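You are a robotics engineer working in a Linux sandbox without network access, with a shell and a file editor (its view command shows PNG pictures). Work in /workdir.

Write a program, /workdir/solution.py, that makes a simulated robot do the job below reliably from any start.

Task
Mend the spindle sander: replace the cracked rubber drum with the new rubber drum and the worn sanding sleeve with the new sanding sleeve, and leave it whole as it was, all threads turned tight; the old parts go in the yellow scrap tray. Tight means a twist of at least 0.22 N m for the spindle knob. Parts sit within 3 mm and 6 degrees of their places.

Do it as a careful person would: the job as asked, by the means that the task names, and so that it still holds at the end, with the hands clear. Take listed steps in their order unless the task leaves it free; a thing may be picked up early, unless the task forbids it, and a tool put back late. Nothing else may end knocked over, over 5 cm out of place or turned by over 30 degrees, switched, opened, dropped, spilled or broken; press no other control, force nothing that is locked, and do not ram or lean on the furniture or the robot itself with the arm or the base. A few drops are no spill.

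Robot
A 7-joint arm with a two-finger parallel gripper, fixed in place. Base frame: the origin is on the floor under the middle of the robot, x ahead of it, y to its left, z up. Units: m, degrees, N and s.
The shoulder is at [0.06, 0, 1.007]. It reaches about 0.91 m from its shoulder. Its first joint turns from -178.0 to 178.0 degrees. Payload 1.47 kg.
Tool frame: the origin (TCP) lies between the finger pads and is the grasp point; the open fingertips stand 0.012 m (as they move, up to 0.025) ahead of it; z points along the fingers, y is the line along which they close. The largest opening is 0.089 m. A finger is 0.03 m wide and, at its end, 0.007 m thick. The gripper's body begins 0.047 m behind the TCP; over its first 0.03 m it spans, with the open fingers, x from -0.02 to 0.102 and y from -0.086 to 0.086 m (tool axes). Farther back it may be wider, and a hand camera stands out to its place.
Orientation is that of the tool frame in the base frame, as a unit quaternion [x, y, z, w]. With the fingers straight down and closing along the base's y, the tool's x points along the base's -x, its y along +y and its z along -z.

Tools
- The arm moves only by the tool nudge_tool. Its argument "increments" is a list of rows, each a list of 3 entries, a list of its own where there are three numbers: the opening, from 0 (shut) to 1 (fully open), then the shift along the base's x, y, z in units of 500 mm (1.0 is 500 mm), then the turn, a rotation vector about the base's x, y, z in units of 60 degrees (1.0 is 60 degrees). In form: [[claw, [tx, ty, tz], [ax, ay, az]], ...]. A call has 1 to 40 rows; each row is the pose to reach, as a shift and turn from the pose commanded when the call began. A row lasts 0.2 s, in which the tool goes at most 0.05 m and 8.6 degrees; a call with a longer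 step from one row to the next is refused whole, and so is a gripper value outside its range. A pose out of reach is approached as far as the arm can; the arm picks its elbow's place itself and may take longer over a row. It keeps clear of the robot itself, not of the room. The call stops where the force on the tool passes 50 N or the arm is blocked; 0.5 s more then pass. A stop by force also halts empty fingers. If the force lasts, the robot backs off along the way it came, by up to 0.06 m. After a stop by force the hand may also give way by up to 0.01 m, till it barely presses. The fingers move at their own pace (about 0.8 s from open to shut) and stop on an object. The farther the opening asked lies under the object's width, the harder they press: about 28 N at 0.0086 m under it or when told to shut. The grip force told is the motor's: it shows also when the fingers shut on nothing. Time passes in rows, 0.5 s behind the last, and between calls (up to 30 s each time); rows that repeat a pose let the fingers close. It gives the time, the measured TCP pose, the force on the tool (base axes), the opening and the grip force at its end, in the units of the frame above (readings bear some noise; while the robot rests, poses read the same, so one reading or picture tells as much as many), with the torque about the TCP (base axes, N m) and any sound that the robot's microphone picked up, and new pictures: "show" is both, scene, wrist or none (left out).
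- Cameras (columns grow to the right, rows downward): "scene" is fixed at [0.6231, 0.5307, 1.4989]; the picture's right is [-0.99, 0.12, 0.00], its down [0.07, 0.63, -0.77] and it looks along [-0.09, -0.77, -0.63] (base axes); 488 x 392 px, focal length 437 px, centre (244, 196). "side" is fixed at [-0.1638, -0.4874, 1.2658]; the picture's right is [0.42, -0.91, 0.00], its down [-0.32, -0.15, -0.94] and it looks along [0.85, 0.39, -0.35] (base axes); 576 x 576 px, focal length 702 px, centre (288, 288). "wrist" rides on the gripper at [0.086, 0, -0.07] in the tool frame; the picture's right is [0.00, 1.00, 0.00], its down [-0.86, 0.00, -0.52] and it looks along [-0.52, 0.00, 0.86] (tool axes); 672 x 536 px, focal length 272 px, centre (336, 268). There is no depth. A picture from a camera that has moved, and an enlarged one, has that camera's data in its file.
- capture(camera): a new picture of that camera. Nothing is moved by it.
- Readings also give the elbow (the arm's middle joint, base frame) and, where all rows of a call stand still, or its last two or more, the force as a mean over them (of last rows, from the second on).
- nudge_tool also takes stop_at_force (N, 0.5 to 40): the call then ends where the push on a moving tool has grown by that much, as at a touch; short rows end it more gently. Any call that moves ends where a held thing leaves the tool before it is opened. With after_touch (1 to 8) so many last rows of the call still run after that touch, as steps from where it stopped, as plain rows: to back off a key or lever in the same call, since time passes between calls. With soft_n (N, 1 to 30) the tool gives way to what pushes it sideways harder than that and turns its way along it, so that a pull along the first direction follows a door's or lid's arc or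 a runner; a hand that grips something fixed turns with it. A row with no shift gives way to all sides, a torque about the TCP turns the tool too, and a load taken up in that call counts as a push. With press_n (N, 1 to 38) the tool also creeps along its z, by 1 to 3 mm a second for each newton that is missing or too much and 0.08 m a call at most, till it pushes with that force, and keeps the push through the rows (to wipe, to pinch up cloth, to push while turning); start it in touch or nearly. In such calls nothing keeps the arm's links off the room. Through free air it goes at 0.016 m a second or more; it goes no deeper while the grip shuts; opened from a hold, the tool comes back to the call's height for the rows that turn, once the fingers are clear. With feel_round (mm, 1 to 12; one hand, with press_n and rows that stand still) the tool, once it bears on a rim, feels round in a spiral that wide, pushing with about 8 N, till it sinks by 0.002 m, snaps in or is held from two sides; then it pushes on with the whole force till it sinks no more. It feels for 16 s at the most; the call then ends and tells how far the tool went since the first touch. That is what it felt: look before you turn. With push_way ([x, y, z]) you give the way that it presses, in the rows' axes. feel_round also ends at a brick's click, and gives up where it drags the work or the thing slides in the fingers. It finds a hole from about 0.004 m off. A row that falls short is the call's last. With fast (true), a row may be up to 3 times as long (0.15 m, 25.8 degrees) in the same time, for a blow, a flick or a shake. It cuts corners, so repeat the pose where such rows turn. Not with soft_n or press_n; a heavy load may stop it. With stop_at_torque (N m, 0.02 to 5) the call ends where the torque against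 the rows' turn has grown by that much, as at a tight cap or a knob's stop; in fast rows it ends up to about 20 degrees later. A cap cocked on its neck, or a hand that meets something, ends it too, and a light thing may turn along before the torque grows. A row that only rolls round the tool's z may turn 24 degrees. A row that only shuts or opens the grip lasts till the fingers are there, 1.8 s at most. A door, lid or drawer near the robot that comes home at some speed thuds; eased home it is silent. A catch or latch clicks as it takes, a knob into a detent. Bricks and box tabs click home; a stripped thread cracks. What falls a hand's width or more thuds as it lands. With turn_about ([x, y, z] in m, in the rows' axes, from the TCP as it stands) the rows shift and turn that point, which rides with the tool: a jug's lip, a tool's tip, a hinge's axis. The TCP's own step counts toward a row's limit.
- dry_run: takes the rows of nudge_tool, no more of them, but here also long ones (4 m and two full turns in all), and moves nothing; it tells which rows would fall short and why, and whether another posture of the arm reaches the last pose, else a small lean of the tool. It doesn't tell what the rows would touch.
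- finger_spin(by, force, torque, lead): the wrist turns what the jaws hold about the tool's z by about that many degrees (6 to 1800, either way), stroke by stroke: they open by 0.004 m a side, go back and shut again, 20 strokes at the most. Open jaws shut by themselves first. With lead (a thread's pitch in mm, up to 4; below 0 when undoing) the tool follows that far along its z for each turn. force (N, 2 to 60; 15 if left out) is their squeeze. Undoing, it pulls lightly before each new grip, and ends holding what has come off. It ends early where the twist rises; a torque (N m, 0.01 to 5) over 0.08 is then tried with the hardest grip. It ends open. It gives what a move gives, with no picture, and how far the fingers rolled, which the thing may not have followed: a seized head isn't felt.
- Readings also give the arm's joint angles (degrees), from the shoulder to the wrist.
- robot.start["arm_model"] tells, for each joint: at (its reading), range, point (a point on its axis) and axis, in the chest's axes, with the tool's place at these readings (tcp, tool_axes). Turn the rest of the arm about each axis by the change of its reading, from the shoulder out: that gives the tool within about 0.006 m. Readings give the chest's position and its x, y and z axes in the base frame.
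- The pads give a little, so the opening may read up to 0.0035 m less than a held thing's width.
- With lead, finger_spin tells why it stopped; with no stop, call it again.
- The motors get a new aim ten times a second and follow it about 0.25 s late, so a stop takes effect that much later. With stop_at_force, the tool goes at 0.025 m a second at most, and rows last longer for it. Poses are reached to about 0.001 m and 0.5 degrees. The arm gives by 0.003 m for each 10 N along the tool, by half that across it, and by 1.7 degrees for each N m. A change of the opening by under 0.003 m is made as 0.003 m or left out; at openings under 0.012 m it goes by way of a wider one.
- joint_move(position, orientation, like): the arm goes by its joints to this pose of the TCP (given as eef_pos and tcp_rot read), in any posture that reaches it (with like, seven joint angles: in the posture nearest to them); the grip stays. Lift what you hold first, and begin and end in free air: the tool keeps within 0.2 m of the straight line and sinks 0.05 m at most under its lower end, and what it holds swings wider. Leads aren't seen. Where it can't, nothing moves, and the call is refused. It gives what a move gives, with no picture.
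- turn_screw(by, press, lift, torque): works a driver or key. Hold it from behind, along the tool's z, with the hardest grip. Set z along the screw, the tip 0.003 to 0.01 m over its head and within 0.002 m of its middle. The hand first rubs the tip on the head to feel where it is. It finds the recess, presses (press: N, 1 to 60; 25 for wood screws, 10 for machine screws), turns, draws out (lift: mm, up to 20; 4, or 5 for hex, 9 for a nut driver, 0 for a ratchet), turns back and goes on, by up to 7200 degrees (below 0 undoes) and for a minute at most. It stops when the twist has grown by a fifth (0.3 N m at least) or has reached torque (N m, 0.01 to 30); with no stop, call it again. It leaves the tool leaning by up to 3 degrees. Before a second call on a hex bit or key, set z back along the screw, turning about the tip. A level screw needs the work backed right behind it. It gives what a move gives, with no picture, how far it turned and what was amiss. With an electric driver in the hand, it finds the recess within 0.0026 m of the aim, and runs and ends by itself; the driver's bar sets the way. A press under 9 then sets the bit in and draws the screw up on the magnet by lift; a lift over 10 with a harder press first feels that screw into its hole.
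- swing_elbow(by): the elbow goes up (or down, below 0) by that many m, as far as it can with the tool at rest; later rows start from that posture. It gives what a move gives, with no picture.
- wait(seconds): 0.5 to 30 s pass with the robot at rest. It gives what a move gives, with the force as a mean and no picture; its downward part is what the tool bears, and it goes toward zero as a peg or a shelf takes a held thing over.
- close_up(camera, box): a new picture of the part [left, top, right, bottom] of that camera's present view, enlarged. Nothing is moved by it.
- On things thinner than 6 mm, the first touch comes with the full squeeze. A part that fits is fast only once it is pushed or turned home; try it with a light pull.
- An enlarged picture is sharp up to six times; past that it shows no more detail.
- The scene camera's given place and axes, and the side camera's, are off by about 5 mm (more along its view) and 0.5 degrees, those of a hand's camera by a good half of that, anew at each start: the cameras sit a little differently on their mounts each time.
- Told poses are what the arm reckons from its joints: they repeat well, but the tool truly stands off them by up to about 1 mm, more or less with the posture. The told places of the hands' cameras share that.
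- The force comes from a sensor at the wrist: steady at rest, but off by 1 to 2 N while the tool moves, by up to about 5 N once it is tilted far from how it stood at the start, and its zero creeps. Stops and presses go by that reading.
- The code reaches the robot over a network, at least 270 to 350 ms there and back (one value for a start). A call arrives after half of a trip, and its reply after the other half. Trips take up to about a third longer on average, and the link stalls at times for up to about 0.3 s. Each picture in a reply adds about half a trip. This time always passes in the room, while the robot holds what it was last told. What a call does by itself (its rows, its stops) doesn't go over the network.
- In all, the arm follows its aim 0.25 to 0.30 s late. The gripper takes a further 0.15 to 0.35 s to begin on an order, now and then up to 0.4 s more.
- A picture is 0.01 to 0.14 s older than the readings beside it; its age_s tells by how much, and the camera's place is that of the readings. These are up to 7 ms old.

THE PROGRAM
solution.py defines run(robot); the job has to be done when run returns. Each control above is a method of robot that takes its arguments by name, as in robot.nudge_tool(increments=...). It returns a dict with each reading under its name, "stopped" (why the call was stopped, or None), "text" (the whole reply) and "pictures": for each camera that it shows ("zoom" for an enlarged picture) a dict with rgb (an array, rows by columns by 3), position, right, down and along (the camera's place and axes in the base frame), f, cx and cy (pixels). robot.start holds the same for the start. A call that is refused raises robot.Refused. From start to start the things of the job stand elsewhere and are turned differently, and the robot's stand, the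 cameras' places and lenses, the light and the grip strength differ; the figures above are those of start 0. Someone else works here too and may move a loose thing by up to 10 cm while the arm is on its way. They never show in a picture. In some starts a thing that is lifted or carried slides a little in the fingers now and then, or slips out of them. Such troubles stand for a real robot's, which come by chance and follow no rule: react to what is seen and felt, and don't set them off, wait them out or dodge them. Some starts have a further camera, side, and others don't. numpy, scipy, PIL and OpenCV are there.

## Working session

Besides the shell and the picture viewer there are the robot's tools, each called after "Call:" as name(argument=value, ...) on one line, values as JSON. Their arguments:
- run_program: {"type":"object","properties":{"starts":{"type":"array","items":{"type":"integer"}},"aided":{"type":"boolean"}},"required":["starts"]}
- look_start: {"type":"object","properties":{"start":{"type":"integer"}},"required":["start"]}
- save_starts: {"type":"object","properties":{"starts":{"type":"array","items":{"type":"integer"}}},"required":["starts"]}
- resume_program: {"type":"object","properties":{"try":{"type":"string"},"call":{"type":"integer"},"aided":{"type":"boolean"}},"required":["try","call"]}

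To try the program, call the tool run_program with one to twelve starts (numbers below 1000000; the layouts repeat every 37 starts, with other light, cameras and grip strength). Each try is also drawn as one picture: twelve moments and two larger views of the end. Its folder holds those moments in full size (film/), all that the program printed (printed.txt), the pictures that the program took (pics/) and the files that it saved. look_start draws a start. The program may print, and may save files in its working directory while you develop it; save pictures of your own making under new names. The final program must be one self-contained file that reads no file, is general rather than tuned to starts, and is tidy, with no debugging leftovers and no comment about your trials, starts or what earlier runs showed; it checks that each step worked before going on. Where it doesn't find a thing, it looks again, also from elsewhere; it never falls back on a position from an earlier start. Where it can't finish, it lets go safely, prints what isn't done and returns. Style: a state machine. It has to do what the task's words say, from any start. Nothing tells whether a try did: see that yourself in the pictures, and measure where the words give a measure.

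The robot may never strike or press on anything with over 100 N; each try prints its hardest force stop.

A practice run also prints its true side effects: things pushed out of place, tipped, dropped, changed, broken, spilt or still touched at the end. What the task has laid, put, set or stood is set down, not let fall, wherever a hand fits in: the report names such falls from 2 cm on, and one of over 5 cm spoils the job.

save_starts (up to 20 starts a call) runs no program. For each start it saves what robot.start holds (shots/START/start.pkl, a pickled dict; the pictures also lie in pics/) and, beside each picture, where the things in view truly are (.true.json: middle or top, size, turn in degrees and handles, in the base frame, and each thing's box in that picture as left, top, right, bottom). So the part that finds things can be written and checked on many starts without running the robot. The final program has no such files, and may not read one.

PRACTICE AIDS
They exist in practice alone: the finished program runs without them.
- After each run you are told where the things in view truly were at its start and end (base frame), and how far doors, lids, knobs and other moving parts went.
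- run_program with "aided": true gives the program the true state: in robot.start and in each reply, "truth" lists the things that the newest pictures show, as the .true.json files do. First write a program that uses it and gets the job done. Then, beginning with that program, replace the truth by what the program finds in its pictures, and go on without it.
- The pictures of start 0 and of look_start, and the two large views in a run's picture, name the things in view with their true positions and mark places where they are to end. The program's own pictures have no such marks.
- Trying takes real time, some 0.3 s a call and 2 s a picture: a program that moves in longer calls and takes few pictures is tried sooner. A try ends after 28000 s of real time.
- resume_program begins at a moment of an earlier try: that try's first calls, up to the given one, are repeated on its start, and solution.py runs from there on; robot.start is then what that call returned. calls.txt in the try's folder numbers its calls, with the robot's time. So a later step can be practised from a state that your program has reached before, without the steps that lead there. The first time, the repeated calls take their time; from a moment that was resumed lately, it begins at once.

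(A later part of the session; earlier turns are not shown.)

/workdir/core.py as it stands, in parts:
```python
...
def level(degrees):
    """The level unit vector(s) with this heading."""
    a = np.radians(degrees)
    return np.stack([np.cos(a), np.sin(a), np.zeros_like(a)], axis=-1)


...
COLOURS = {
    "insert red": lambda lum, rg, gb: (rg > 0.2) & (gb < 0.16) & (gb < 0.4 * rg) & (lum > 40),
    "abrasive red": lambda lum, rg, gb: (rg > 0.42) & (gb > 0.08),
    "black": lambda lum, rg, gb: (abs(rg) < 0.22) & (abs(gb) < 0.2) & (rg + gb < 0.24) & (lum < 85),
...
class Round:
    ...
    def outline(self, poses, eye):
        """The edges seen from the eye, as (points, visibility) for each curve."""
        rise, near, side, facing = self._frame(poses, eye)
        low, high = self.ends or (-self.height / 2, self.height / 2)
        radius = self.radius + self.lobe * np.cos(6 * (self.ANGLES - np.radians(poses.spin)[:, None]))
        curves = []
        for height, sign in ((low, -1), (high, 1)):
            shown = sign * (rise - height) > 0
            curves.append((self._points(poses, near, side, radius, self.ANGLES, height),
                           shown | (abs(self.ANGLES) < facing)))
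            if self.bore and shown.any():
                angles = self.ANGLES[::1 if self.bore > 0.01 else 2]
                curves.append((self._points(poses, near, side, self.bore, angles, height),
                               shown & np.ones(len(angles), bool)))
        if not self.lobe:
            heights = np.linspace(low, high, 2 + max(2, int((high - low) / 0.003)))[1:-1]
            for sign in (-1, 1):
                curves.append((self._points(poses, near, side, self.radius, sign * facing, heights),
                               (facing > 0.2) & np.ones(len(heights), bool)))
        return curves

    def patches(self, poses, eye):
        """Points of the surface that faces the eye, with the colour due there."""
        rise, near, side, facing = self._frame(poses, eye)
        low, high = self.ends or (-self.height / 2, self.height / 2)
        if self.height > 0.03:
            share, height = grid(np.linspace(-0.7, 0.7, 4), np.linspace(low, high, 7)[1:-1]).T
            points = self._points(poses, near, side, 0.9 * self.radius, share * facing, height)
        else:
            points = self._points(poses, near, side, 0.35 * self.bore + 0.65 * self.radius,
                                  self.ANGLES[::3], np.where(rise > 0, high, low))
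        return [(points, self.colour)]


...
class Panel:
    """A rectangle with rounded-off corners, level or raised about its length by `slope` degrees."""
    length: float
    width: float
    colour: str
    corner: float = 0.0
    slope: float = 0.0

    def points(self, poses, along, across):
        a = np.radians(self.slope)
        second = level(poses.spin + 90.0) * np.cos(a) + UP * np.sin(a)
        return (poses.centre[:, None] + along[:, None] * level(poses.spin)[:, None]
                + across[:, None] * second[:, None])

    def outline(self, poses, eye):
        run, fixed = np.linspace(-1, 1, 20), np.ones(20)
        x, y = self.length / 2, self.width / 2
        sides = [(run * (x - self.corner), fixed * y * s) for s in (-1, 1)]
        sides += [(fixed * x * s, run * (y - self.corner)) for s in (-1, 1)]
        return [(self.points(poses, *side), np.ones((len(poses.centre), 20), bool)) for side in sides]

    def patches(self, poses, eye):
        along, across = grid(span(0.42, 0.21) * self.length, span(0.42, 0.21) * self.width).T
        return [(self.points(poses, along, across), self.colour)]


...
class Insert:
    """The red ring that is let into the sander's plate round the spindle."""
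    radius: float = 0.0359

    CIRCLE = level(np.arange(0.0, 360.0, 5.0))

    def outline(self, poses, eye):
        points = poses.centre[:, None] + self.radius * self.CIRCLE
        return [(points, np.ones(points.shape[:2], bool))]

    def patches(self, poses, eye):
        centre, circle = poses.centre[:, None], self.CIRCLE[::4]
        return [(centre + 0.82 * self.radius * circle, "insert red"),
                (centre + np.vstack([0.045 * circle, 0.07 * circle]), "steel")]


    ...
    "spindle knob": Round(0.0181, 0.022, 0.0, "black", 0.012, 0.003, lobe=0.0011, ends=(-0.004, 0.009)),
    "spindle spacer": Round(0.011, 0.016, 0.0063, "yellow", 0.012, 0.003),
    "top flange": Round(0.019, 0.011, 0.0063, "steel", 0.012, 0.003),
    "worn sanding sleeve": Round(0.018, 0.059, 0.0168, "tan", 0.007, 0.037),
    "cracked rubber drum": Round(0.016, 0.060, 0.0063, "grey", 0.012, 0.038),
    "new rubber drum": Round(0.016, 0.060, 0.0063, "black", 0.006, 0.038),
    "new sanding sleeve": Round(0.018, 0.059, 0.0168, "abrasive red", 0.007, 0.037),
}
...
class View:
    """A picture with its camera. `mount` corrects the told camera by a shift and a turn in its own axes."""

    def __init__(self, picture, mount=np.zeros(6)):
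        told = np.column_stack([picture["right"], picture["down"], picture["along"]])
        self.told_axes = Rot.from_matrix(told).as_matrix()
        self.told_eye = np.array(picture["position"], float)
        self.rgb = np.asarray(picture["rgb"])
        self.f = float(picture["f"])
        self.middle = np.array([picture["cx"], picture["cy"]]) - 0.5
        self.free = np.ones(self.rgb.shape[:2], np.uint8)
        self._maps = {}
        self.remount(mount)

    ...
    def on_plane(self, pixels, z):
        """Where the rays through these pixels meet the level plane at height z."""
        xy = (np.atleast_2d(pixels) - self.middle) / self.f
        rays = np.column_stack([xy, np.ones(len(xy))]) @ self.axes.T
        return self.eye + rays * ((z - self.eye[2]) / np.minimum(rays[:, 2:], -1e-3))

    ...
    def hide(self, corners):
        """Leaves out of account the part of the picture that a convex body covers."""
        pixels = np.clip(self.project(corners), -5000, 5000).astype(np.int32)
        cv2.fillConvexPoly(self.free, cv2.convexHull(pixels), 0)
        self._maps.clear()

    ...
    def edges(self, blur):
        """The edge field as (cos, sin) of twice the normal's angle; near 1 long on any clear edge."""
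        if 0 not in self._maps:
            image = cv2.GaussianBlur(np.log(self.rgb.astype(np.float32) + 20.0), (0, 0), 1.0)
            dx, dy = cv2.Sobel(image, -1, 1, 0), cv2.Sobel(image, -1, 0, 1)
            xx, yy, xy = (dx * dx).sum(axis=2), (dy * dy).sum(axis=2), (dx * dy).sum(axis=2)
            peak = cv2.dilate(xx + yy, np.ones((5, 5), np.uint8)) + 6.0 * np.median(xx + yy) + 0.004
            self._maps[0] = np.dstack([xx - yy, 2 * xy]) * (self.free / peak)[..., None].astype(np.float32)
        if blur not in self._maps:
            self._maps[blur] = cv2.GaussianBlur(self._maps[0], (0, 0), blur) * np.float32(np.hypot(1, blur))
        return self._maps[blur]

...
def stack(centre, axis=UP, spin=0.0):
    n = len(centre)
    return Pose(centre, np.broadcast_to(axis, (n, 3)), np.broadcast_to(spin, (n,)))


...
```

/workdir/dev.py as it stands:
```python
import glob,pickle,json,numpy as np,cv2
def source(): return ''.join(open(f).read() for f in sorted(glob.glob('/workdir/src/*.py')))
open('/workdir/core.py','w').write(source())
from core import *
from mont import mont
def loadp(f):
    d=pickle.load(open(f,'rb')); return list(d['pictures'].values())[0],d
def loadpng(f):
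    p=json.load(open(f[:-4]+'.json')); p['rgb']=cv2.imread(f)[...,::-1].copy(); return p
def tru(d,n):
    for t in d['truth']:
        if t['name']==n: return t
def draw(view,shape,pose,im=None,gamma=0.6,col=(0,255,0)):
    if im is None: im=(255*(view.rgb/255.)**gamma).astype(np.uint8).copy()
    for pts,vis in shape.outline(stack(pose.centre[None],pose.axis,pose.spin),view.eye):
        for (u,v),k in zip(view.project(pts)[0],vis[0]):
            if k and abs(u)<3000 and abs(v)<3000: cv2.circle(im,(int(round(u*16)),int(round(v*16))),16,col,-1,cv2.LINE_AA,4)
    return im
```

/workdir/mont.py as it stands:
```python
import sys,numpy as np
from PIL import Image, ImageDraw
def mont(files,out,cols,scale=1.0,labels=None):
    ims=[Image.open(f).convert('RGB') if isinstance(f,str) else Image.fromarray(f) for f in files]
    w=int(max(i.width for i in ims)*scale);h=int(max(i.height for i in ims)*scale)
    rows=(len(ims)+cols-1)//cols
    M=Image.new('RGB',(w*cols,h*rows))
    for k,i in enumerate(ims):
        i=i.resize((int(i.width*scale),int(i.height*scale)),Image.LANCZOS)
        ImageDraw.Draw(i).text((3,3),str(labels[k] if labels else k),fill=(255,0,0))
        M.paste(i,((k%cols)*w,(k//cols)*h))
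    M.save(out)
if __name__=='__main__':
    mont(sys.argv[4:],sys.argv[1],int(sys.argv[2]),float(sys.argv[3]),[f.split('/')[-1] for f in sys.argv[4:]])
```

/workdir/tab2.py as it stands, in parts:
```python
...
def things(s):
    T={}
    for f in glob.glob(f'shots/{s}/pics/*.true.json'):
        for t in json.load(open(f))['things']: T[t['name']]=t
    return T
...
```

View /workdir/v/a.png

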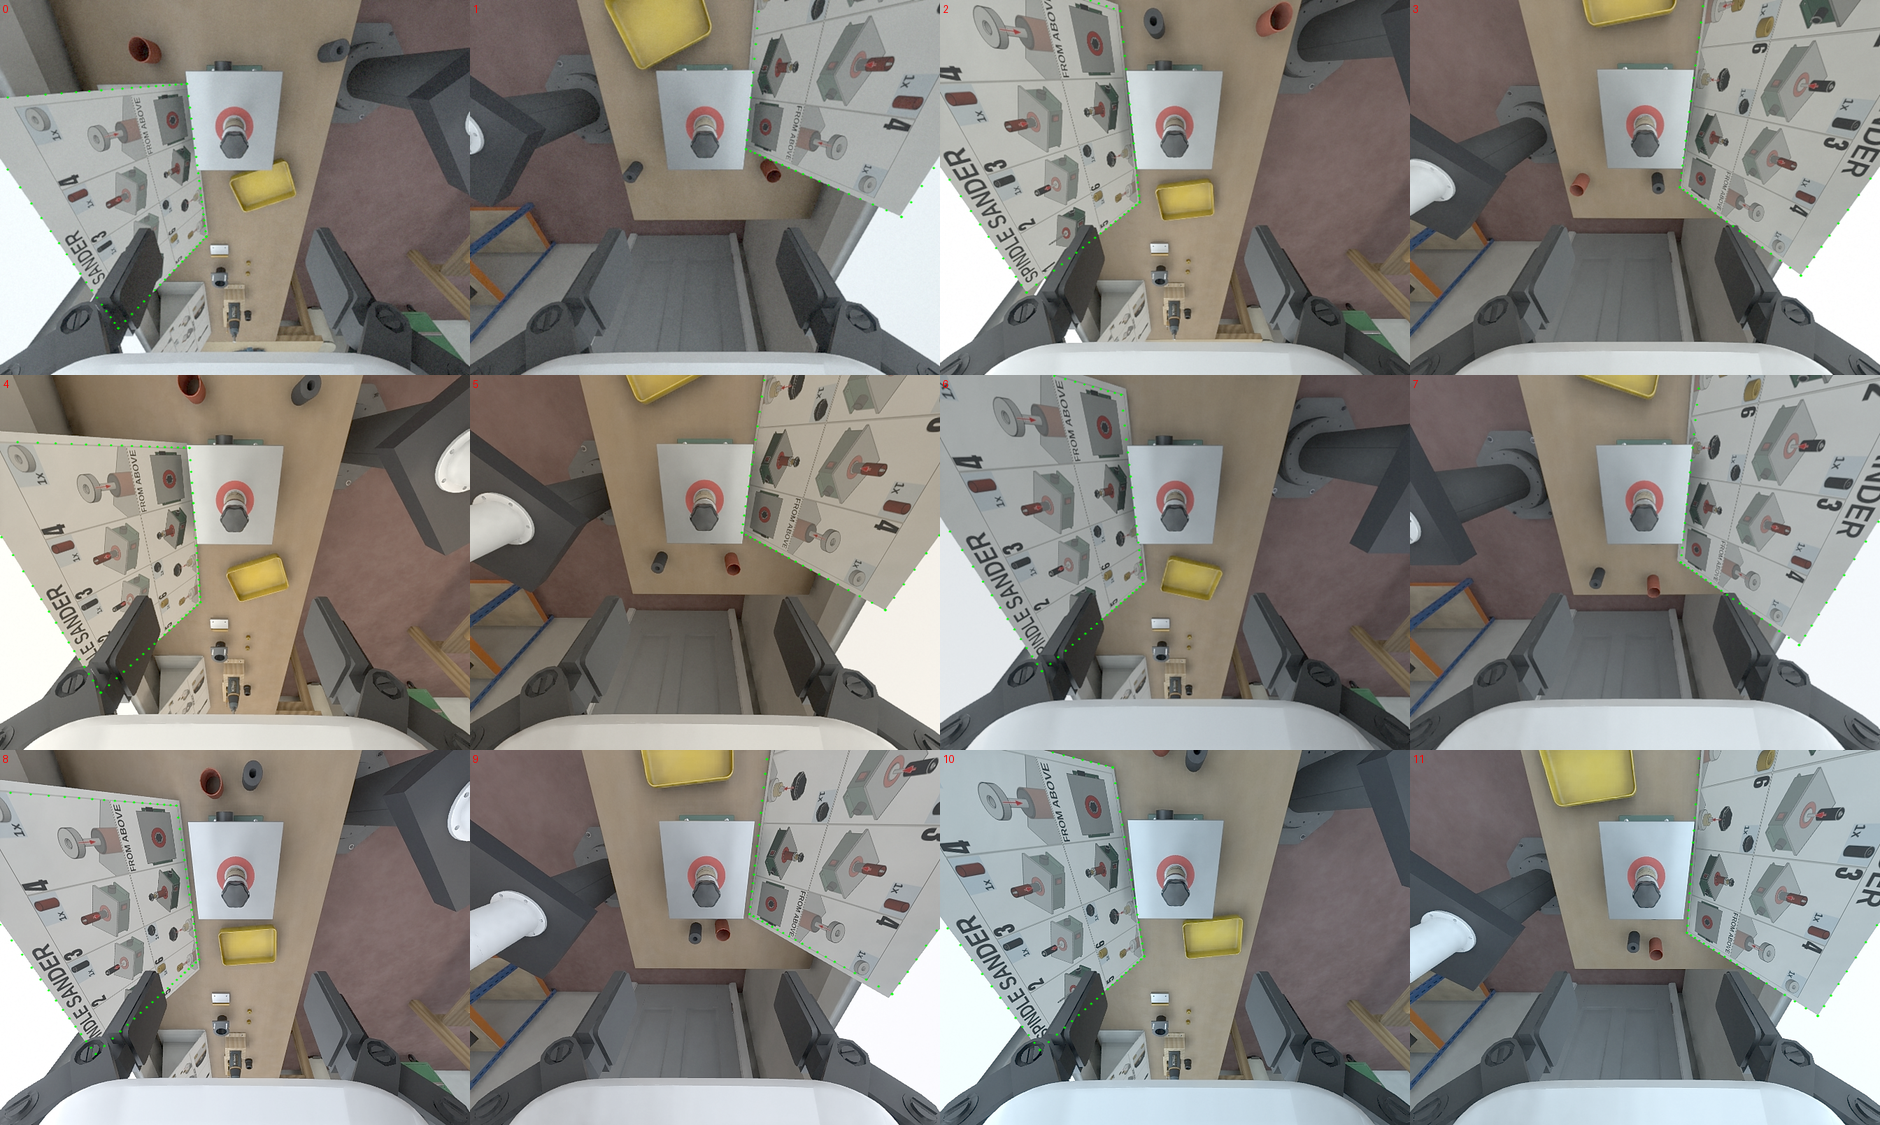

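```bash
cd /workdir; sed -n '/^def run/,$p' runs/011_start0/solution.py; sed -n '/^def run/,$p' runs/012_start0/solution.py; grep -h STOP runs/0*/printed.txt | sed 's/.*STOP//' | sort | uniq -c; df -h . | tail -1; du -sh runs
python3 - <<'E'
from dev import *
p,d=loadp('runs/014_start1/s1.pkl'); v=View(p); k=tru(d,'spindle knob'); c=np.array(k['centre']); u,w=level(k['yaw']),level(k['yaw']+90)
for px in [(234,313),(490,313),(505,275),(160,0)]:
    q=v.on_plane(np.array(px,float),.74)[0]-c; print(px,round(q@u,3),round(q@w,3))
p,d=loadp('runs/014_start2/s0.pkl'); print([t for t in d['truth'] if 'tray' in t['name']])
E
```

```text
def run(robot):
    a=A(robot)
    a.note(robot.wait(seconds=0.5))
    a.claw=0.012/0.089
    k=np.array([0.59,-0.223])
    def P(xy,z): return [xy[0],xy[1],z]
    def go(xy,z,yaw,**kw):
        goyaw(a,P(xy,z),yaw,**kw)
    Y=-135
    def put(xy,z0,zt,yaw,w,name,top=1.0,release=True):
        go(xy,top,yaw); go(xy,z0+0.004,yaw); go(xy,z0,yaw)
        r=a.zoom('i_'+name,[206,170,466,410]); pt(r,name)
        r=a.move(P(xy,zt-0.005),step=0.004,stop_at_force=4,tag='touch')
        if a.p[2]>zt+0.004:
            r=a.note(robot.nudge_tool(increments=[[a.claw,[0,0,0],[0,0,0]]]*3,press_n=8,feel_round=3),'feel'); extra(r)
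            r=a.move(P(a.p,zt-0.005),step=0.004,stop_at_force=4,tag='touch')
        if not release: return
        a.grip(w+0.012)
        a.move(a.p+[0,0,0.04],step=0.015)
        r=a.zoom('p_'+name,[206,170,466,410]); pt(r,name)
        go(a.p,top,yaw)
    def take(xy,ztip,w,yaw,name,sq=0.02,top=1.0):
        go(xy,top,yaw,claw=(w+0.016)/0.089)
        go(xy,ztip+tip(w)+0.04,yaw);
        r=a.zoom('t_'+name,[206,140,466,410]); pt(r,name)
        go(xy,ztip+tip(w),yaw,step=0.02); go(xy,ztip+tip(w),yaw)
        a.grip(max(w-sq,0))
        a.move(P(xy,top),step=0.02)
    put(k,0.995,0.827+0.0635,Y,0.032,'new rubber')
    take([0.488,-0.411],0.779,0.036,Y,'new sanding',sq=0.006)
    put(k,0.956,0.827+0.063,Y,0.036,'new sanding')
    take([0.55,-0.264],0.826,0.038,Y+90,'flange')
    put(k,0.957,0.887+0.026,Y,0.038,'flange')
    take([0.584,-0.302],0.827,0.022,Y,'spacer')
    put(k,0.96,0.898+0.028,Y,0.022,'spacer')
    take([0.505,-0.224],0.830,0.038,Y,'knob')
    put(k,0.962,0.914+0.030,Y,0.038,'knob',release=False)
    r=a.zoom(f'z4',[296,270,396,390],'side'); pt(r,'knob')
def run(robot):
    a=A(robot)
    a.note(robot.wait(seconds=0.5))
    a.claw=0.012/0.089
    k=np.array([0.59,-0.223])
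    def P(xy,z): return [xy[0],xy[1],z]
    def go(xy,z,yaw,**kw):
        goyaw(a,P(xy,z),yaw,**kw)
    Y=-135
    def put(xy,z0,zt,yaw,w,name,top=1.0,release=True):
        go(xy,top,yaw); go(xy,z0+0.004,yaw); go(xy,z0,yaw)
        r=a.zoom('i_'+name,[206,170,466,410]); pt(r,name)
        r=a.move(P(xy,zt-0.005),step=0.004,stop_at_force=4,tag='touch')
        if a.p[2]>zt+0.004:
            r=a.note(robot.nudge_tool(increments=[[a.claw,[0,0,0],[0,0,0]]]*3,press_n=8,feel_round=3),'feel'); extra(r)
            r=a.move(P(a.p,zt-0.005),step=0.004,stop_at_force=4,tag='touch')
        if not release: return
        a.grip(w+0.012)
        a.move(a.p+[0,0,0.04],step=0.015)
        r=a.zoom('p_'+name,[206,170,466,410]); pt(r,name)
        go(a.p,top,yaw)
    def take(xy,ztip,w,yaw,name,sq=0.02,top=1.0):
        go(xy,top,yaw,claw=(w+0.016)/0.089)
        go(xy,ztip+tip(w)+0.04,yaw);
        r=a.zoom('t_'+name,[206,140,466,410]); pt(r,name)
        go(xy,ztip+tip(w),yaw,step=0.02); go(xy,ztip+tip(w),yaw)
        a.grip(max(w-sq,0))
        a.move(P(xy,top),step=0.02)
    take([0.55,-0.264],0.826,0.038,Y,'flange')
    put(k,0.957,0.887+0.026,Y,0.038,'flange')
    take([0.584,-0.302],0.827,0.022,Y,'spacer')
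    put(k,0.96,0.898+0.028,Y,0.022,'spacer')
    take([0.505,-0.224],0.830,0.038,Y,'knob')
    put(k,0.962,0.914+0.030,Y,0.038,'knob',release=False)
    r=a.zoom(f'z4',[296,270,396,390],'side'); pt(r,'knob')

    a.note(robot.wait(seconds=0.5))
    for i in range(5):
        r=robot.finger_spin(by=720,force=20,torque=0.35,lead=1.25); a.note(r); extra(r)
        r2=a.zoom(f'z5',[296,270,396,390],'side'); pt(r2,'knob')
        if r['stopped']: break
    346  None
      1  it has come off its thread and is still held
      2  stopped in row 13: the force on the tool changed by as much 
      1  stopped in row 18: the force on the tool changed by as much 
      2  stopped in row 2: the force on the tool changed by as much a
      1  stopped in row 2: the force on the tool passed its limit at 
      1  stopped in row 3: it sank and bears again, or is held from t
      2  stopped in row 3: the force on the tool changed by as much a
      2  stopped in row 3: the force on the tool passed its limit at 
      2  stopped in row 4: the force on the tool changed by as much a
      1  stopped in row 5: the force on the tool changed by as much a
      1  stopped in row 6: the force on the tool changed by as much as was asked; the commanded pose now lies on the row's line, as far along as the tool got
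      2  stopped in row 7: the force on the tool changed by as much a
      1  stopped in row 7: the force on the tool changed by as much as was asked; the commanded pose now lies on the row's line, as far along as the tool got
      1  stopped in row 8: the force on the tool changed by as much a
      1  stopped in row 8: the force on the tool changed by as much as was asked; the commanded pose now lies on the row's line, as far along as the tool got
      4  the twist at the wrist rose to the torque asked for
/dev/vda        252G  1.9G   80G   3% /
366M	runs
(234, 313) 0.301 -0.221
(490, 313) 0.304 0.328
(505, 275) 0.207 0.33
(160, 0) -0.192 -0.212
[{'name': 'yellow scrap tray', 'top': [0.722, -0.118, 0.744], 'size': [0.104, 0.144], 'yaw': -126.0}, {'name': 'scrap tray', 'centre': [0.722, -0.118, 0.755], 'size': [0.11, 0.15, 0.03], 'yaw': -126.0, 'tilt': 0, 'foot_top_z': [0.74, 0.77]}]
```

```bash
cd /workdir; mkdir -p old; cp -r src old/src1; cat > src/00_head.py <<'E'
"""Mends the spindle sander: strips the spindle, scraps the old drum and sleeve, fits the new ones.

Lengths are in metres, angles in degrees, forces in newtons; places are in the robot's base frame.
"""

from dataclasses import dataclass, field, replace
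from enum import Enum, auto

import cv2
import numpy as np
from scipy.optimize import least_squares
from scipy.spatial.transform import Rotation as Rot


class Setback(Exception):
    """A step did not go as meant; the state machine decides how to go on."""


# ---------------------------------------------------------------------------
# Geometry
# ---------------------------------------------------------------------------

EAST, NORTH, UP = np.eye(3)


def wrap(degrees):
    return (degrees + 180.0) % 360.0 - 180.0


def unit(v):
    return v / np.maximum(np.linalg.norm(v, axis=-1, keepdims=True), 1e-12)


def level(degrees):
    """The level unit vector(s) with this heading."""
    a = np.radians(degrees)
    return np.stack([np.cos(a), np.sin(a), np.zeros_like(a)], axis=-1)


def heading_of(v):
    return np.degrees(np.arctan2(v[..., 1], v[..., 0]))


def angle_between(a, b):
    return float(np.degrees(np.arctan2(np.linalg.norm(np.cross(a, b)), np.dot(a, b))))


def turn_between(a, b):
    """The shortest rotation that takes direction a to direction b."""
    return Rot.from_rotvec(unit(np.cross(a, b)) * angle_between(a, b), degrees=True)


def level_gap(a, b):
    return np.hypot(a[..., 0] - b[..., 0], a[..., 1] - b[..., 1])


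def at_height(point, z):
    return np.array([point[0], point[1], z])


def grid(*axes):
    return np.stack(np.meshgrid(*axes, indexing="ij"), axis=-1).reshape(-1, len(axes))


def span(half, step):
    n = int(round(half / step))
    return np.arange(-n, n + 1) * step


@dataclass
class Pose:
    """Where a thing is: its middle, its own axis and its turn about that axis.

    The matcher stacks many poses along a first array axis."""
    centre: np.ndarray
    axis: np.ndarray = field(default_factory=UP.copy)
    spin: float = 0.0

    @property
    def tilt(self):
        return angle_between(self.axis, UP)

    def offset(self, along, across, up=0.0):
        return self.centre + along * level(self.spin) + across * level(self.spin + 90.0) + up * UP

    def stacked(self):
        return Pose(self.centre[None], self.axis[None], np.array([self.spin]))

    def __getitem__(self, index):
        return Pose(self.centre[index], self.axis[index], self.spin[index])
E
cat > src/10_shapes.py <<'E'


# ---------------------------------------------------------------------------
# What the things look like
# ---------------------------------------------------------------------------

# Each colour is a test on brightness, log(red / green) and log(green / blue).
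COLOURS = {
    "insert red": lambda lum, rg, gb: (rg > 0.2) & (gb < 0.16) & (gb < 0.4 * rg) & (lum > 40),
    "abrasive red": lambda lum, rg, gb: (rg > 0.42) & (gb > 0.08),
    "black": lambda lum, rg, gb: (abs(rg) < 0.22) & (abs(gb) < 0.2) & (rg + gb < 0.24) & (lum < 85),
    "grey": lambda lum, rg, gb: (abs(rg) < 0.2) & (abs(gb) < 0.2) & (rg + gb < 0.24) & (lum < 150),
    "steel": lambda lum, rg, gb: (abs(rg) < 0.2) & (abs(gb) < 0.2) & (rg + gb < 0.24) & (lum > 60),
    "paper": lambda lum, rg, gb: (abs(rg) < 0.2) & (abs(gb) < 0.22) & (rg + gb < 0.3) & (lum > 60),
    "tan": lambda lum, rg, gb: (rg > -0.02) & (rg < 0.33) & (gb > 0.08) & (gb < 0.5),
    "yellow": lambda lum, rg, gb: (rg > -0.05) & (rg < 0.5) & (gb > 0.42),
}


@dataclass
class Round:
    """A turned part: a tube, perhaps with six lobes, whose wall ends at the heights `ends` from its middle.

    It is gripped `squeeze` under its width, with the fingertips `grip_height` over its foot; on the
    spindle its foot sits `seat` over the sander's plate."""
    radius: float
    height: float
    bore: float
    colour: str
    squeeze: float
    grip_height: float
    seat: float
    lobe: float = 0.0
    ends: tuple = None

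    ANGLES = np.linspace(-np.pi, np.pi, 48, endpoint=False)

    @property
    def width(self):
        return 2 * self.radius

    def _frame(self, poses, eye):
        to_eye = eye - poses.centre
        rise = np.sum(to_eye * poses.axis, axis=1, keepdims=True)
        out = to_eye - rise * poses.axis
        near = unit(out)
        facing = np.arccos(np.minimum(self.radius / np.linalg.norm(out, axis=1, keepdims=True), 1.0))
        return rise, near, np.cross(poses.axis, near), facing

    @staticmethod
    def _points(poses, near, side, radius, angle, height):
        return (poses.centre[:, None] + (radius * np.cos(angle))[..., None] * near[:, None]
                + (radius * np.sin(angle))[..., None] * side[:, None]
                + np.asarray(height)[..., None] * poses.axis[:, None])

    def outline(self, poses, eye):
        """The edges seen from the eye, as (points, visibility) for each curve."""
        rise, near, side, facing = self._frame(poses, eye)
        low, high = self.ends or (-self.height / 2, self.height / 2)
        phase = np.radians(poses.spin - heading_of(near))[:, None]
        radius = self.radius + self.lobe * np.cos(6 * (self.ANGLES - phase))
        curves = []
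        for height, sign in ((low, -1), (high, 1)):
            shown = sign * (rise - height) > 0
            curves.append((self._points(poses, near, side, radius, self.ANGLES, height),
                           shown | (abs(self.ANGLES) < facing)))
            if self.bore and shown.any():
                angles = self.ANGLES[::1 if self.bore > 0.01 else 2]
                curves.append((self._points(poses, near, side, self.bore, angles, height),
                               shown & np.ones(len(angles), bool)))
        if not self.lobe:
            heights = np.linspace(low, high, 2 + max(2, int((high - low) / 0.003)))[1:-1]
            for sign in (-1, 1):
                curves.append((self._points(poses, near, side, self.radius, sign * facing, heights),
                               (facing > 0.2) & np.ones(len(heights), bool)))
        return curves

    def patches(self, poses, eye):
        """Points of the surface that faces the eye, with the colour due there."""
        rise, near, side, facing = self._frame(poses, eye)
        low, high = self.ends or (-self.height / 2, self.height / 2)
        if self.height > 0.03:
            share, height = grid(np.linspace(-0.7, 0.7, 4), np.linspace(low, high, 7)[1:-1]).T
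            points = self._points(poses, near, side, 0.9 * self.radius, share * facing, height)
        else:
            points = self._points(poses, near, side, 0.35 * self.bore + 0.65 * self.radius,
                                  self.ANGLES[::3], np.where(rise > 0, high, low))
        return [(points, self.colour)]

    def surface(self, pose):
        """Points spread over the part, for tests of clearance."""
        turn = turn_between(UP, pose.axis)
        rim = np.vstack([np.zeros(3), self.radius * level(np.arange(0.0, 360.0, 30.0))])
        return pose.centre + turn.apply(np.vstack([rim + z * self.height * UP for z in (-0.5, 0.0, 0.5)]))

    def underside(self, axis):
        """How far the part reaches below its middle."""
        return abs(axis[2]) * self.height / 2 + np.hypot(axis[0], axis[1]) * self.radius


@dataclass
class Panel:
    """A rectangle with rounded-off corners, level or raised about its length by `slope` degrees."""
    length: float
    width: float
    colour: str
    corner: float = 0.0
    slope: float = 0.0

    def _points(self, poses, along, across):
        a = np.radians(self.slope)
        second = level(poses.spin + 90.0) * np.cos(a) + UP * np.sin(a)
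        return (poses.centre[:, None] + along[:, None] * level(poses.spin)[:, None]
                + across[:, None] * second[:, None])

    def outline(self, poses, eye):
        run, fixed = np.linspace(-1, 1, 20), np.ones(20)
        x, y = self.length / 2, self.width / 2
        sides = [(run * (x - self.corner), fixed * y * s) for s in (-1, 1)]
        sides += [(fixed * x * s, run * (y - self.corner)) for s in (-1, 1)]
        return [(self._points(poses, *side), np.ones((len(poses.centre), 20), bool)) for side in sides]

    def patches(self, poses, eye):
        along, across = grid(span(0.42, 0.21) * self.length, span(0.42, 0.21) * self.width).T
        return [(self._points(poses, along, across), self.colour)]


@dataclass
class Insert:
    """The red ring that is let into the sander's plate round the spindle."""
    radius: float

    CIRCLE = level(np.arange(0.0, 360.0, 5.0))

    def outline(self, poses, eye):
        points = poses.centre[:, None] + self.radius * self.CIRCLE
        return [(points, np.ones(points.shape[:2], bool))]

    def patches(self, poses, eye):
        centre, circle = poses.centre[:, None], self.CIRCLE[::4]
        return [(centre + 0.82 * self.radius * circle, "insert red"),
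                (centre + np.vstack([0.045 * circle, 0.07 * circle]), "steel")]


INSERT = Insert(0.0359)
PLATE = Panel(0.18, 0.16, "steel", corner=0.004)
TRAY = Panel(0.108, 0.148, "yellow", corner=0.012)
LEAFLET = Panel(0.42, 0.304, "paper", slope=60.0)

SHAPES = {
    "spindle knob": Round(0.0181, 0.022, 0.0, "black", 0.012, 0.003, 0.090, lobe=0.0011, ends=(-0.004, 0.009)),
    "spindle spacer": Round(0.011, 0.016, 0.0063, "yellow", 0.012, 0.003, 0.074),
    "top flange": Round(0.019, 0.011, 0.0063, "steel", 0.012, 0.003, 0.063),
    "worn sanding sleeve": Round(0.018, 0.059, 0.0168, "tan", 0.006, 0.038, 0.003),
    "cracked rubber drum": Round(0.016, 0.060, 0.0063, "grey", 0.012, 0.038, 0.003),
    "new rubber drum": Round(0.016, 0.060, 0.0063, "black", 0.006, 0.038, 0.003),
    "new sanding sleeve": Round(0.018, 0.059, 0.0168, "abrasive red", 0.006, 0.038, 0.003),
}
KNOB, SPACER, FLANGE, OLD_SLEEVE, OLD_DRUM, NEW_DRUM, NEW_SLEEVE = SHAPES

USUAL_PLATE_HEIGHT = 0.824  # a first guess only: the survey measures it
SANDER_HEIGHT = 0.084       # from the bench to the plate
SHAFT_RADIUS = 0.006
STUD_TOP = 0.103            # over the plate
THREAD_RUN = 0.007          # how far the knob travels on its thread
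THREAD_PITCH_MM = 1.25
TRAY_FLOOR, TRAY_RIM = 0.004, 0.030
E
cat > src/20_vision.py <<'E'


# ---------------------------------------------------------------------------
# Pictures, and matching shapes to them
# ---------------------------------------------------------------------------

class View:
    """A picture with its camera. `mount` corrects the told camera by a shift and a turn in its own axes."""

    def __init__(self, picture, mount=np.zeros(6)):
        told = np.column_stack([picture["right"], picture["down"], picture["along"]])
        self.told_axes = Rot.from_matrix(told).as_matrix()
        self.told_eye = np.array(picture["position"], float)
        self.rgb = np.asarray(picture["rgb"])
        self.f = float(picture["f"])
        self.middle = np.array([picture["cx"], picture["cy"]]) - 0.5
        self.free = np.ones(self.rgb.shape[:2], np.uint8)
        self._maps = {}
        self.remount(mount)

    def remount(self, mount):
        self.eye = self.told_eye + self.told_axes @ mount[:3]
        self.axes = self.told_axes @ Rot.from_rotvec(mount[3:]).as_matrix()

    def project(self, points):
        q = (points - self.eye) @ self.axes
        return q[..., :2] / np.maximum(q[..., 2:], 0.005) * self.f + self.middle

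    def on_plane(self, pixels, z):
        """Where the rays through these pixels meet the level plane at height z."""
        rays = np.column_stack([(pixels - self.middle) / self.f, np.ones(len(pixels))]) @ self.axes.T
        return self.eye + rays * ((z - self.eye[2]) / np.minimum(rays[:, 2:], -1e-3))

    def pixel_size(self, point):
        return max(float(np.linalg.norm(point - self.eye)), 0.02) / self.f

    def hide(self, corners):
        """Leaves out of account the part of the picture that a convex body covers."""
        pixels = np.clip(self.project(corners), -5000, 5000).astype(np.int32)
        cv2.fillConvexPoly(self.free, cv2.convexHull(pixels), 0)

    @staticmethod
    def sample(image, pixels):
        pixels = pixels.astype(np.float32)
        return cv2.remap(image, pixels[..., 0], pixels[..., 1], cv2.INTER_LINEAR)

    def colour(self, name):
        if name not in self._maps:
            rgb = cv2.GaussianBlur(self.rgb.astype(np.float32), (0, 0), 0.8) + 4.0
            r, g, b = cv2.split(np.log(rgb))
            self._maps[name] = (COLOURS[name](rgb.mean(axis=2), r - g, g - b) * self.free).astype(np.float32)
        return self._maps[name]

    def edges(self, blur):
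        """The edge field as (cos, sin) of twice the normal's angle; near 1 long on any clear edge."""
        if 0 not in self._maps:
            image = cv2.GaussianBlur(np.log(self.rgb.astype(np.float32) + 20.0), (0, 0), 1.0)
            dx, dy = cv2.Sobel(image, -1, 1, 0), cv2.Sobel(image, -1, 0, 1)
            xx, yy, xy = (dx * dx).sum(axis=2), (dy * dy).sum(axis=2), (dx * dy).sum(axis=2)
            peak = cv2.dilate(xx + yy, np.ones((5, 5), np.uint8)) + 6.0 * np.median(xx + yy) + 0.004
            self._maps[0] = np.dstack([xx - yy, 2 * xy]) * (self.free / peak)[..., None].astype(np.float32)
        if blur not in self._maps:
            self._maps[blur] = cv2.GaussianBlur(self._maps[0], (0, 0), blur) * np.float32(np.hypot(1, blur))
        return self._maps[blur]

    def edge_score(self, shape, poses, blur):
        total = count = 0.0
        for points, visible in shape.outline(poses, self.eye):
            pixels = self.project(points)
            tx, ty = np.moveaxis(unit(np.gradient(pixels, axis=1)), -1, 0)
            found = self.sample(self.edges(blur), pixels)
            along = found[..., 0] * (ty * ty - tx * tx) - found[..., 1] * 2 * tx * ty
            total = total + (np.maximum(along, -0.2) * visible).sum(axis=1)
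            count = count + visible.sum(axis=1)
        return total / count

    def colour_score(self, shape, poses):
        return np.prod([self.sample(self.colour(name), self.project(points)).mean(axis=1)
                        for points, name in shape.patches(poses, self.eye)], axis=0)


@dataclass
class Freedom:
    """One way in which a pose may differ from a guess: by a shift, a tilt or a spin.

    It is tried out to `reach` either way, step by step; each step from the guess costs `toll`."""
    reach: float
    step: float
    shift: np.ndarray = field(default_factory=lambda: np.zeros(3))
    tilt: np.ndarray = field(default_factory=lambda: np.zeros(3))
    spin: float = 0.0
    toll: float = 0.0


def sliding(reach, step):
    return [Freedom(reach, step, shift=EAST), Freedom(reach, step, shift=NORTH)]


def spinning(reach, step):
    return [Freedom(reach, step, spin=1.0)]


@dataclass
class Match:
    pose: Pose = None
    score: float = 0.0

    def __lt__(self, other):
        return self.score < other.score


def match(views, shape, guess, freedoms, allowed=None, keep=3):
    """The pose near the guess in which the shape agrees best with the pictures.

    The poses on the grid of the freedoms are sifted by colour and by blurred edges; the best few are
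    refined on ever sharper edges. Rows of parameters count in steps."""
    moves = np.array([np.r_[f.shift, f.tilt, f.spin] * f.step for f in freedoms])
    tolls = np.array([f.toll for f in freedoms])

    def place(rows):
        change = rows @ moves
        axes = Rot.from_rotvec(change[:, 3:6], degrees=True).apply(guess.axis)
        return Pose(guess.centre + change[:, :3], axes, guess.spin + change[:, 6])

    def colour(rows):
        poses = place(rows)
        return np.mean([view.colour_score(shape, poses) for view in views], axis=0)

    def rate(rows, blur):
        poses = place(rows)
        return np.mean([view.edge_score(shape, poses, blur) * (0.5 + 0.5 * view.colour_score(shape, poses))
                        for view in views], axis=0) - abs(rows) @ tolls

    def in_chunks(function, rows, *more):
        return np.concatenate([function(rows[i:i + 2000], *more) for i in range(0, len(rows), 2000)])

    seeds = grid(*[span(f.reach / f.step, 1.0) for f in freedoms])
    shares = in_chunks(colour, seeds)
    seeds = seeds[shares > max(0.12, 0.4 * shares.max())]
    if allowed and len(seeds):
        seeds = seeds[allowed(place(seeds))]
    if not len(seeds):
        return Match()

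    pixels = freedoms[0].step / views[0].pixel_size(guess.centre)
    blurs = [b for b in (8, 4, 2, 1) if b <= max(1.0, 0.8 * pixels)] + [0.5, 0.5]
    scores = in_chunks(rate, seeds, blurs[0])
    random, size, best = np.random.default_rng(0), len(freedoms), Match()
    for _ in range(keep):
        if scores.max() == -np.inf:
            break
        row, spread = seeds[np.argmax(scores)], np.eye(size)
        scores[np.all(abs(seeds - row) <= 2.5, axis=1)] = -np.inf
        for blur in np.repeat(blurs, 3):
            rows = np.vstack([row, random.multivariate_normal(row, spread, 40 * size)])
            rated = rate(rows, blur)
            elite = rows[np.argsort(-rated)[:5 * size]]
            spread = 0.25 * spread + 0.9 * (elite - row).T @ (elite - row) / len(elite)
            row = elite[0]
        best = max(best, Match(place(row[None])[0], float(rated.max())))
    return best


def insert_rim(view, centre):
    """Pixels on the outer edge of the red insert, to a fraction of a pixel."""
    found = match([view], INSERT, Pose(centre), sliding(0.012, 0.001) + [Freedom(0.006, 0.003, shift=UP)], keep=1)
    if found.score < 0.2:
        return np.zeros((0, 2))
    rim = view.project(found.pose.centre + INSERT.radius * level(np.arange(0.0, 360.0, 2.0)))
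    outward = unit(rim - view.project(found.pose.centre))
    offsets = span(4.0, 0.25)
    green = cv2.GaussianBlur(view.rgb[..., 1].astype(np.float32), (0, 0), 1.0)
    across = view.sample(green, rim[:, None] + offsets[:, None] * outward[:, None])
    rise = np.maximum(np.gradient(across, axis=1), 1e-3) ** 3
    inside = view.sample(view.colour("insert red"), (rim - 7 * outward)[None])[0]
    outside = view.sample(view.colour("steel"), (rim + 7 * outward)[None])[0]
    return (rim + outward * (rise @ offsets / rise.sum(axis=1))[:, None])[inside * outside > 0.5]


def calibrate(views, centre):
    """The wrist camera's mount and the insert's middle that agree best with all views of the insert."""
    rims = [insert_rim(view, centre) for view in views]
    if sum(len(rim) > 40 for rim in rims) < 4:
        raise Setback("the sander's insert is not seen clearly")

    def misfit(x):
        gaps = [x[3:6] / 0.03, x[6:] / 0.05]
        for view, rim in zip(views, rims):
            view.remount(x[3:])
            gaps.append(1000 * (level_gap(view.on_plane(rim, x[2]), x[:3]) - INSERT.radius))
        return np.concatenate(gaps)

    best = least_squares(misfit, np.r_[centre, np.zeros(6)], loss="cauchy", f_scale=0.2, x_scale=0.001).x
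    return best[3:], best[:3]
E
cat > src/30_arm.py <<'E'


# ---------------------------------------------------------------------------
# The hand and the arm
# ---------------------------------------------------------------------------

FULL_OPENING = 0.089
SPARE_OPENING = 0.018   # the fingers open this much wider than a part
PAD = 0.012             # the middle of the pads, ahead of the TCP
FINGERTIP = 0.0245      # ahead of the TCP, with a part in the grip
FINGER_WIDTH = 0.030
WRIST_BACK, WRIST_ASIDE = 0.247, 0.076  # from the TCP to the arm's wrist
WRIST_REACH = 0.637     # from the shoulder
MOST_ROLL = 140.0       # of the hand, from facing straight away from the robot


def finger_boxes(opening):
    """The fingers and their links in the tool frame, each as its x, y and z range."""
    gap = opening / 2
    return [box for s in (-1, 1) for box in (
        ((-0.015, 0.015), (s * gap, s * (gap + 0.008)), (FINGERTIP - 0.030, FINGERTIP)),
        ((-0.016, 0.016), (s * gap, s * (gap + 0.026)), (FINGERTIP - 0.062, FINGERTIP - 0.032)),
        ((-0.018, 0.018), (s * gap, s * (gap + 0.042)), (-0.090, FINGERTIP - 0.056)))]


PALM_BOX = ((-0.024, 0.024), (-0.055, 0.055), (-0.075, -0.047))
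BODY_BOXES = [((-0.038, 0.038), (-0.055, 0.055), (-0.150, -0.080)),
              ((-0.060, 0.070), (-0.018, 0.018), (-0.125, -0.088)),
              ((0.066, 0.106), (-0.018, 0.018), (-0.102, -0.060)),
              ((-0.045, 0.045), (-0.045, 0.045), (-0.290, -0.160))]


def hand_points(opening):
    """Points spread over the hand in the tool frame, closest together near the fingers."""
    spaced = [(box, 0.014) for box in finger_boxes(opening) + [PALM_BOX]] + [(box, 0.035) for box in BODY_BOXES]
    return np.vstack([grid(*[np.linspace(a, b, 2 + int(abs(b - a) / step)) for a, b in box])
                      for box, step in spaced])


@dataclass
class Tool:
    """A pose of the tool frame."""
    position: np.ndarray
    turn: Rot

    @classmethod
    def facing(cls, position, heading, lean=0.0):
        """Fingers down with the camera's side towards the heading; a lean points the fingers that way too."""
        x = level(heading)
        upright = Rot.from_matrix(np.column_stack([x, np.cross(x, UP), -UP]))
        return cls(position, upright * Rot.from_euler("y", lean, degrees=True))

    @property
    def axes(self):
        return self.turn.as_matrix().T

    @property
    def swing(self):
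        return turn_between(-UP, self.axes[2])

    @property
    def heading(self):
        return float(heading_of(self.swing.inv().apply(self.axes[0])))

    def moved(self, shift):
        return Tool(self.position + shift, self.turn)

    def raised_to(self, z):
        return Tool(at_height(self.position, z), self.turn)

    def to_base(self, points):
        return self.position + points @ self.axes

    def carry(self, held):
        """The pose of a thing that has the pose `held` in the tool frame."""
        return Pose(self.to_base(held.centre), held.axis @ self.axes, held.spin + self.heading)

    def relate(self, pose):
        """The pose of a thing in the tool frame."""
        return Pose(self.axes @ (pose.centre - self.position), self.axes @ pose.axis, pose.spin - self.heading)


class Arm:
    """The robot's controls in absolute poses, and its wrist camera."""

    def __init__(self, robot):
        self.robot = robot
        self.shoulder = np.add(robot.start["chest position"], robot.start["arm_model"]["point"][0])
        self.opening = FULL_OPENING     # as asked
        self.holding = False
        self.mount = np.zeros(6)
        self._note(robot.start)
        self.start_view = View(robot.start["pictures"]["wrist"])
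        self.start_pose = self.pose

    def _note(self, reply, aim=None):
        """Keeps the readings. Rows count from the commanded pose, which is reckoned as `aim`."""
        self.reply = reply
        self.pose = Tool(np.array(reply["eef_pos"], float), Rot.from_quat(reply["tcp_rot"]))
        self.aim = self.pose
        if aim and not reply["stopped"]:
            slack = (self.pose.turn * aim.turn.inv()).as_rotvec()
            self.aim = Tool(0.7 * aim.position + 0.3 * self.pose.position, Rot.from_rotvec(0.3 * slack) * aim.turn)
        if self.holding and not self.grips():
            self.holding = False
            raise Setback("it slipped out of the fingers")

    # -- reach --

    def azimuth(self, point):
        return float(heading_of(point - self.shoulder))

    def roll(self, tool):
        """About the angle of the last joint in this pose; the hand can't turn through 180 degrees of it."""
        roll, joint = wrap(self.azimuth(tool.position) - tool.heading), self.reply["joint angles"][6]
        return roll if abs(roll) < MOST_ROLL + 10.0 else joint + wrap(roll - joint)

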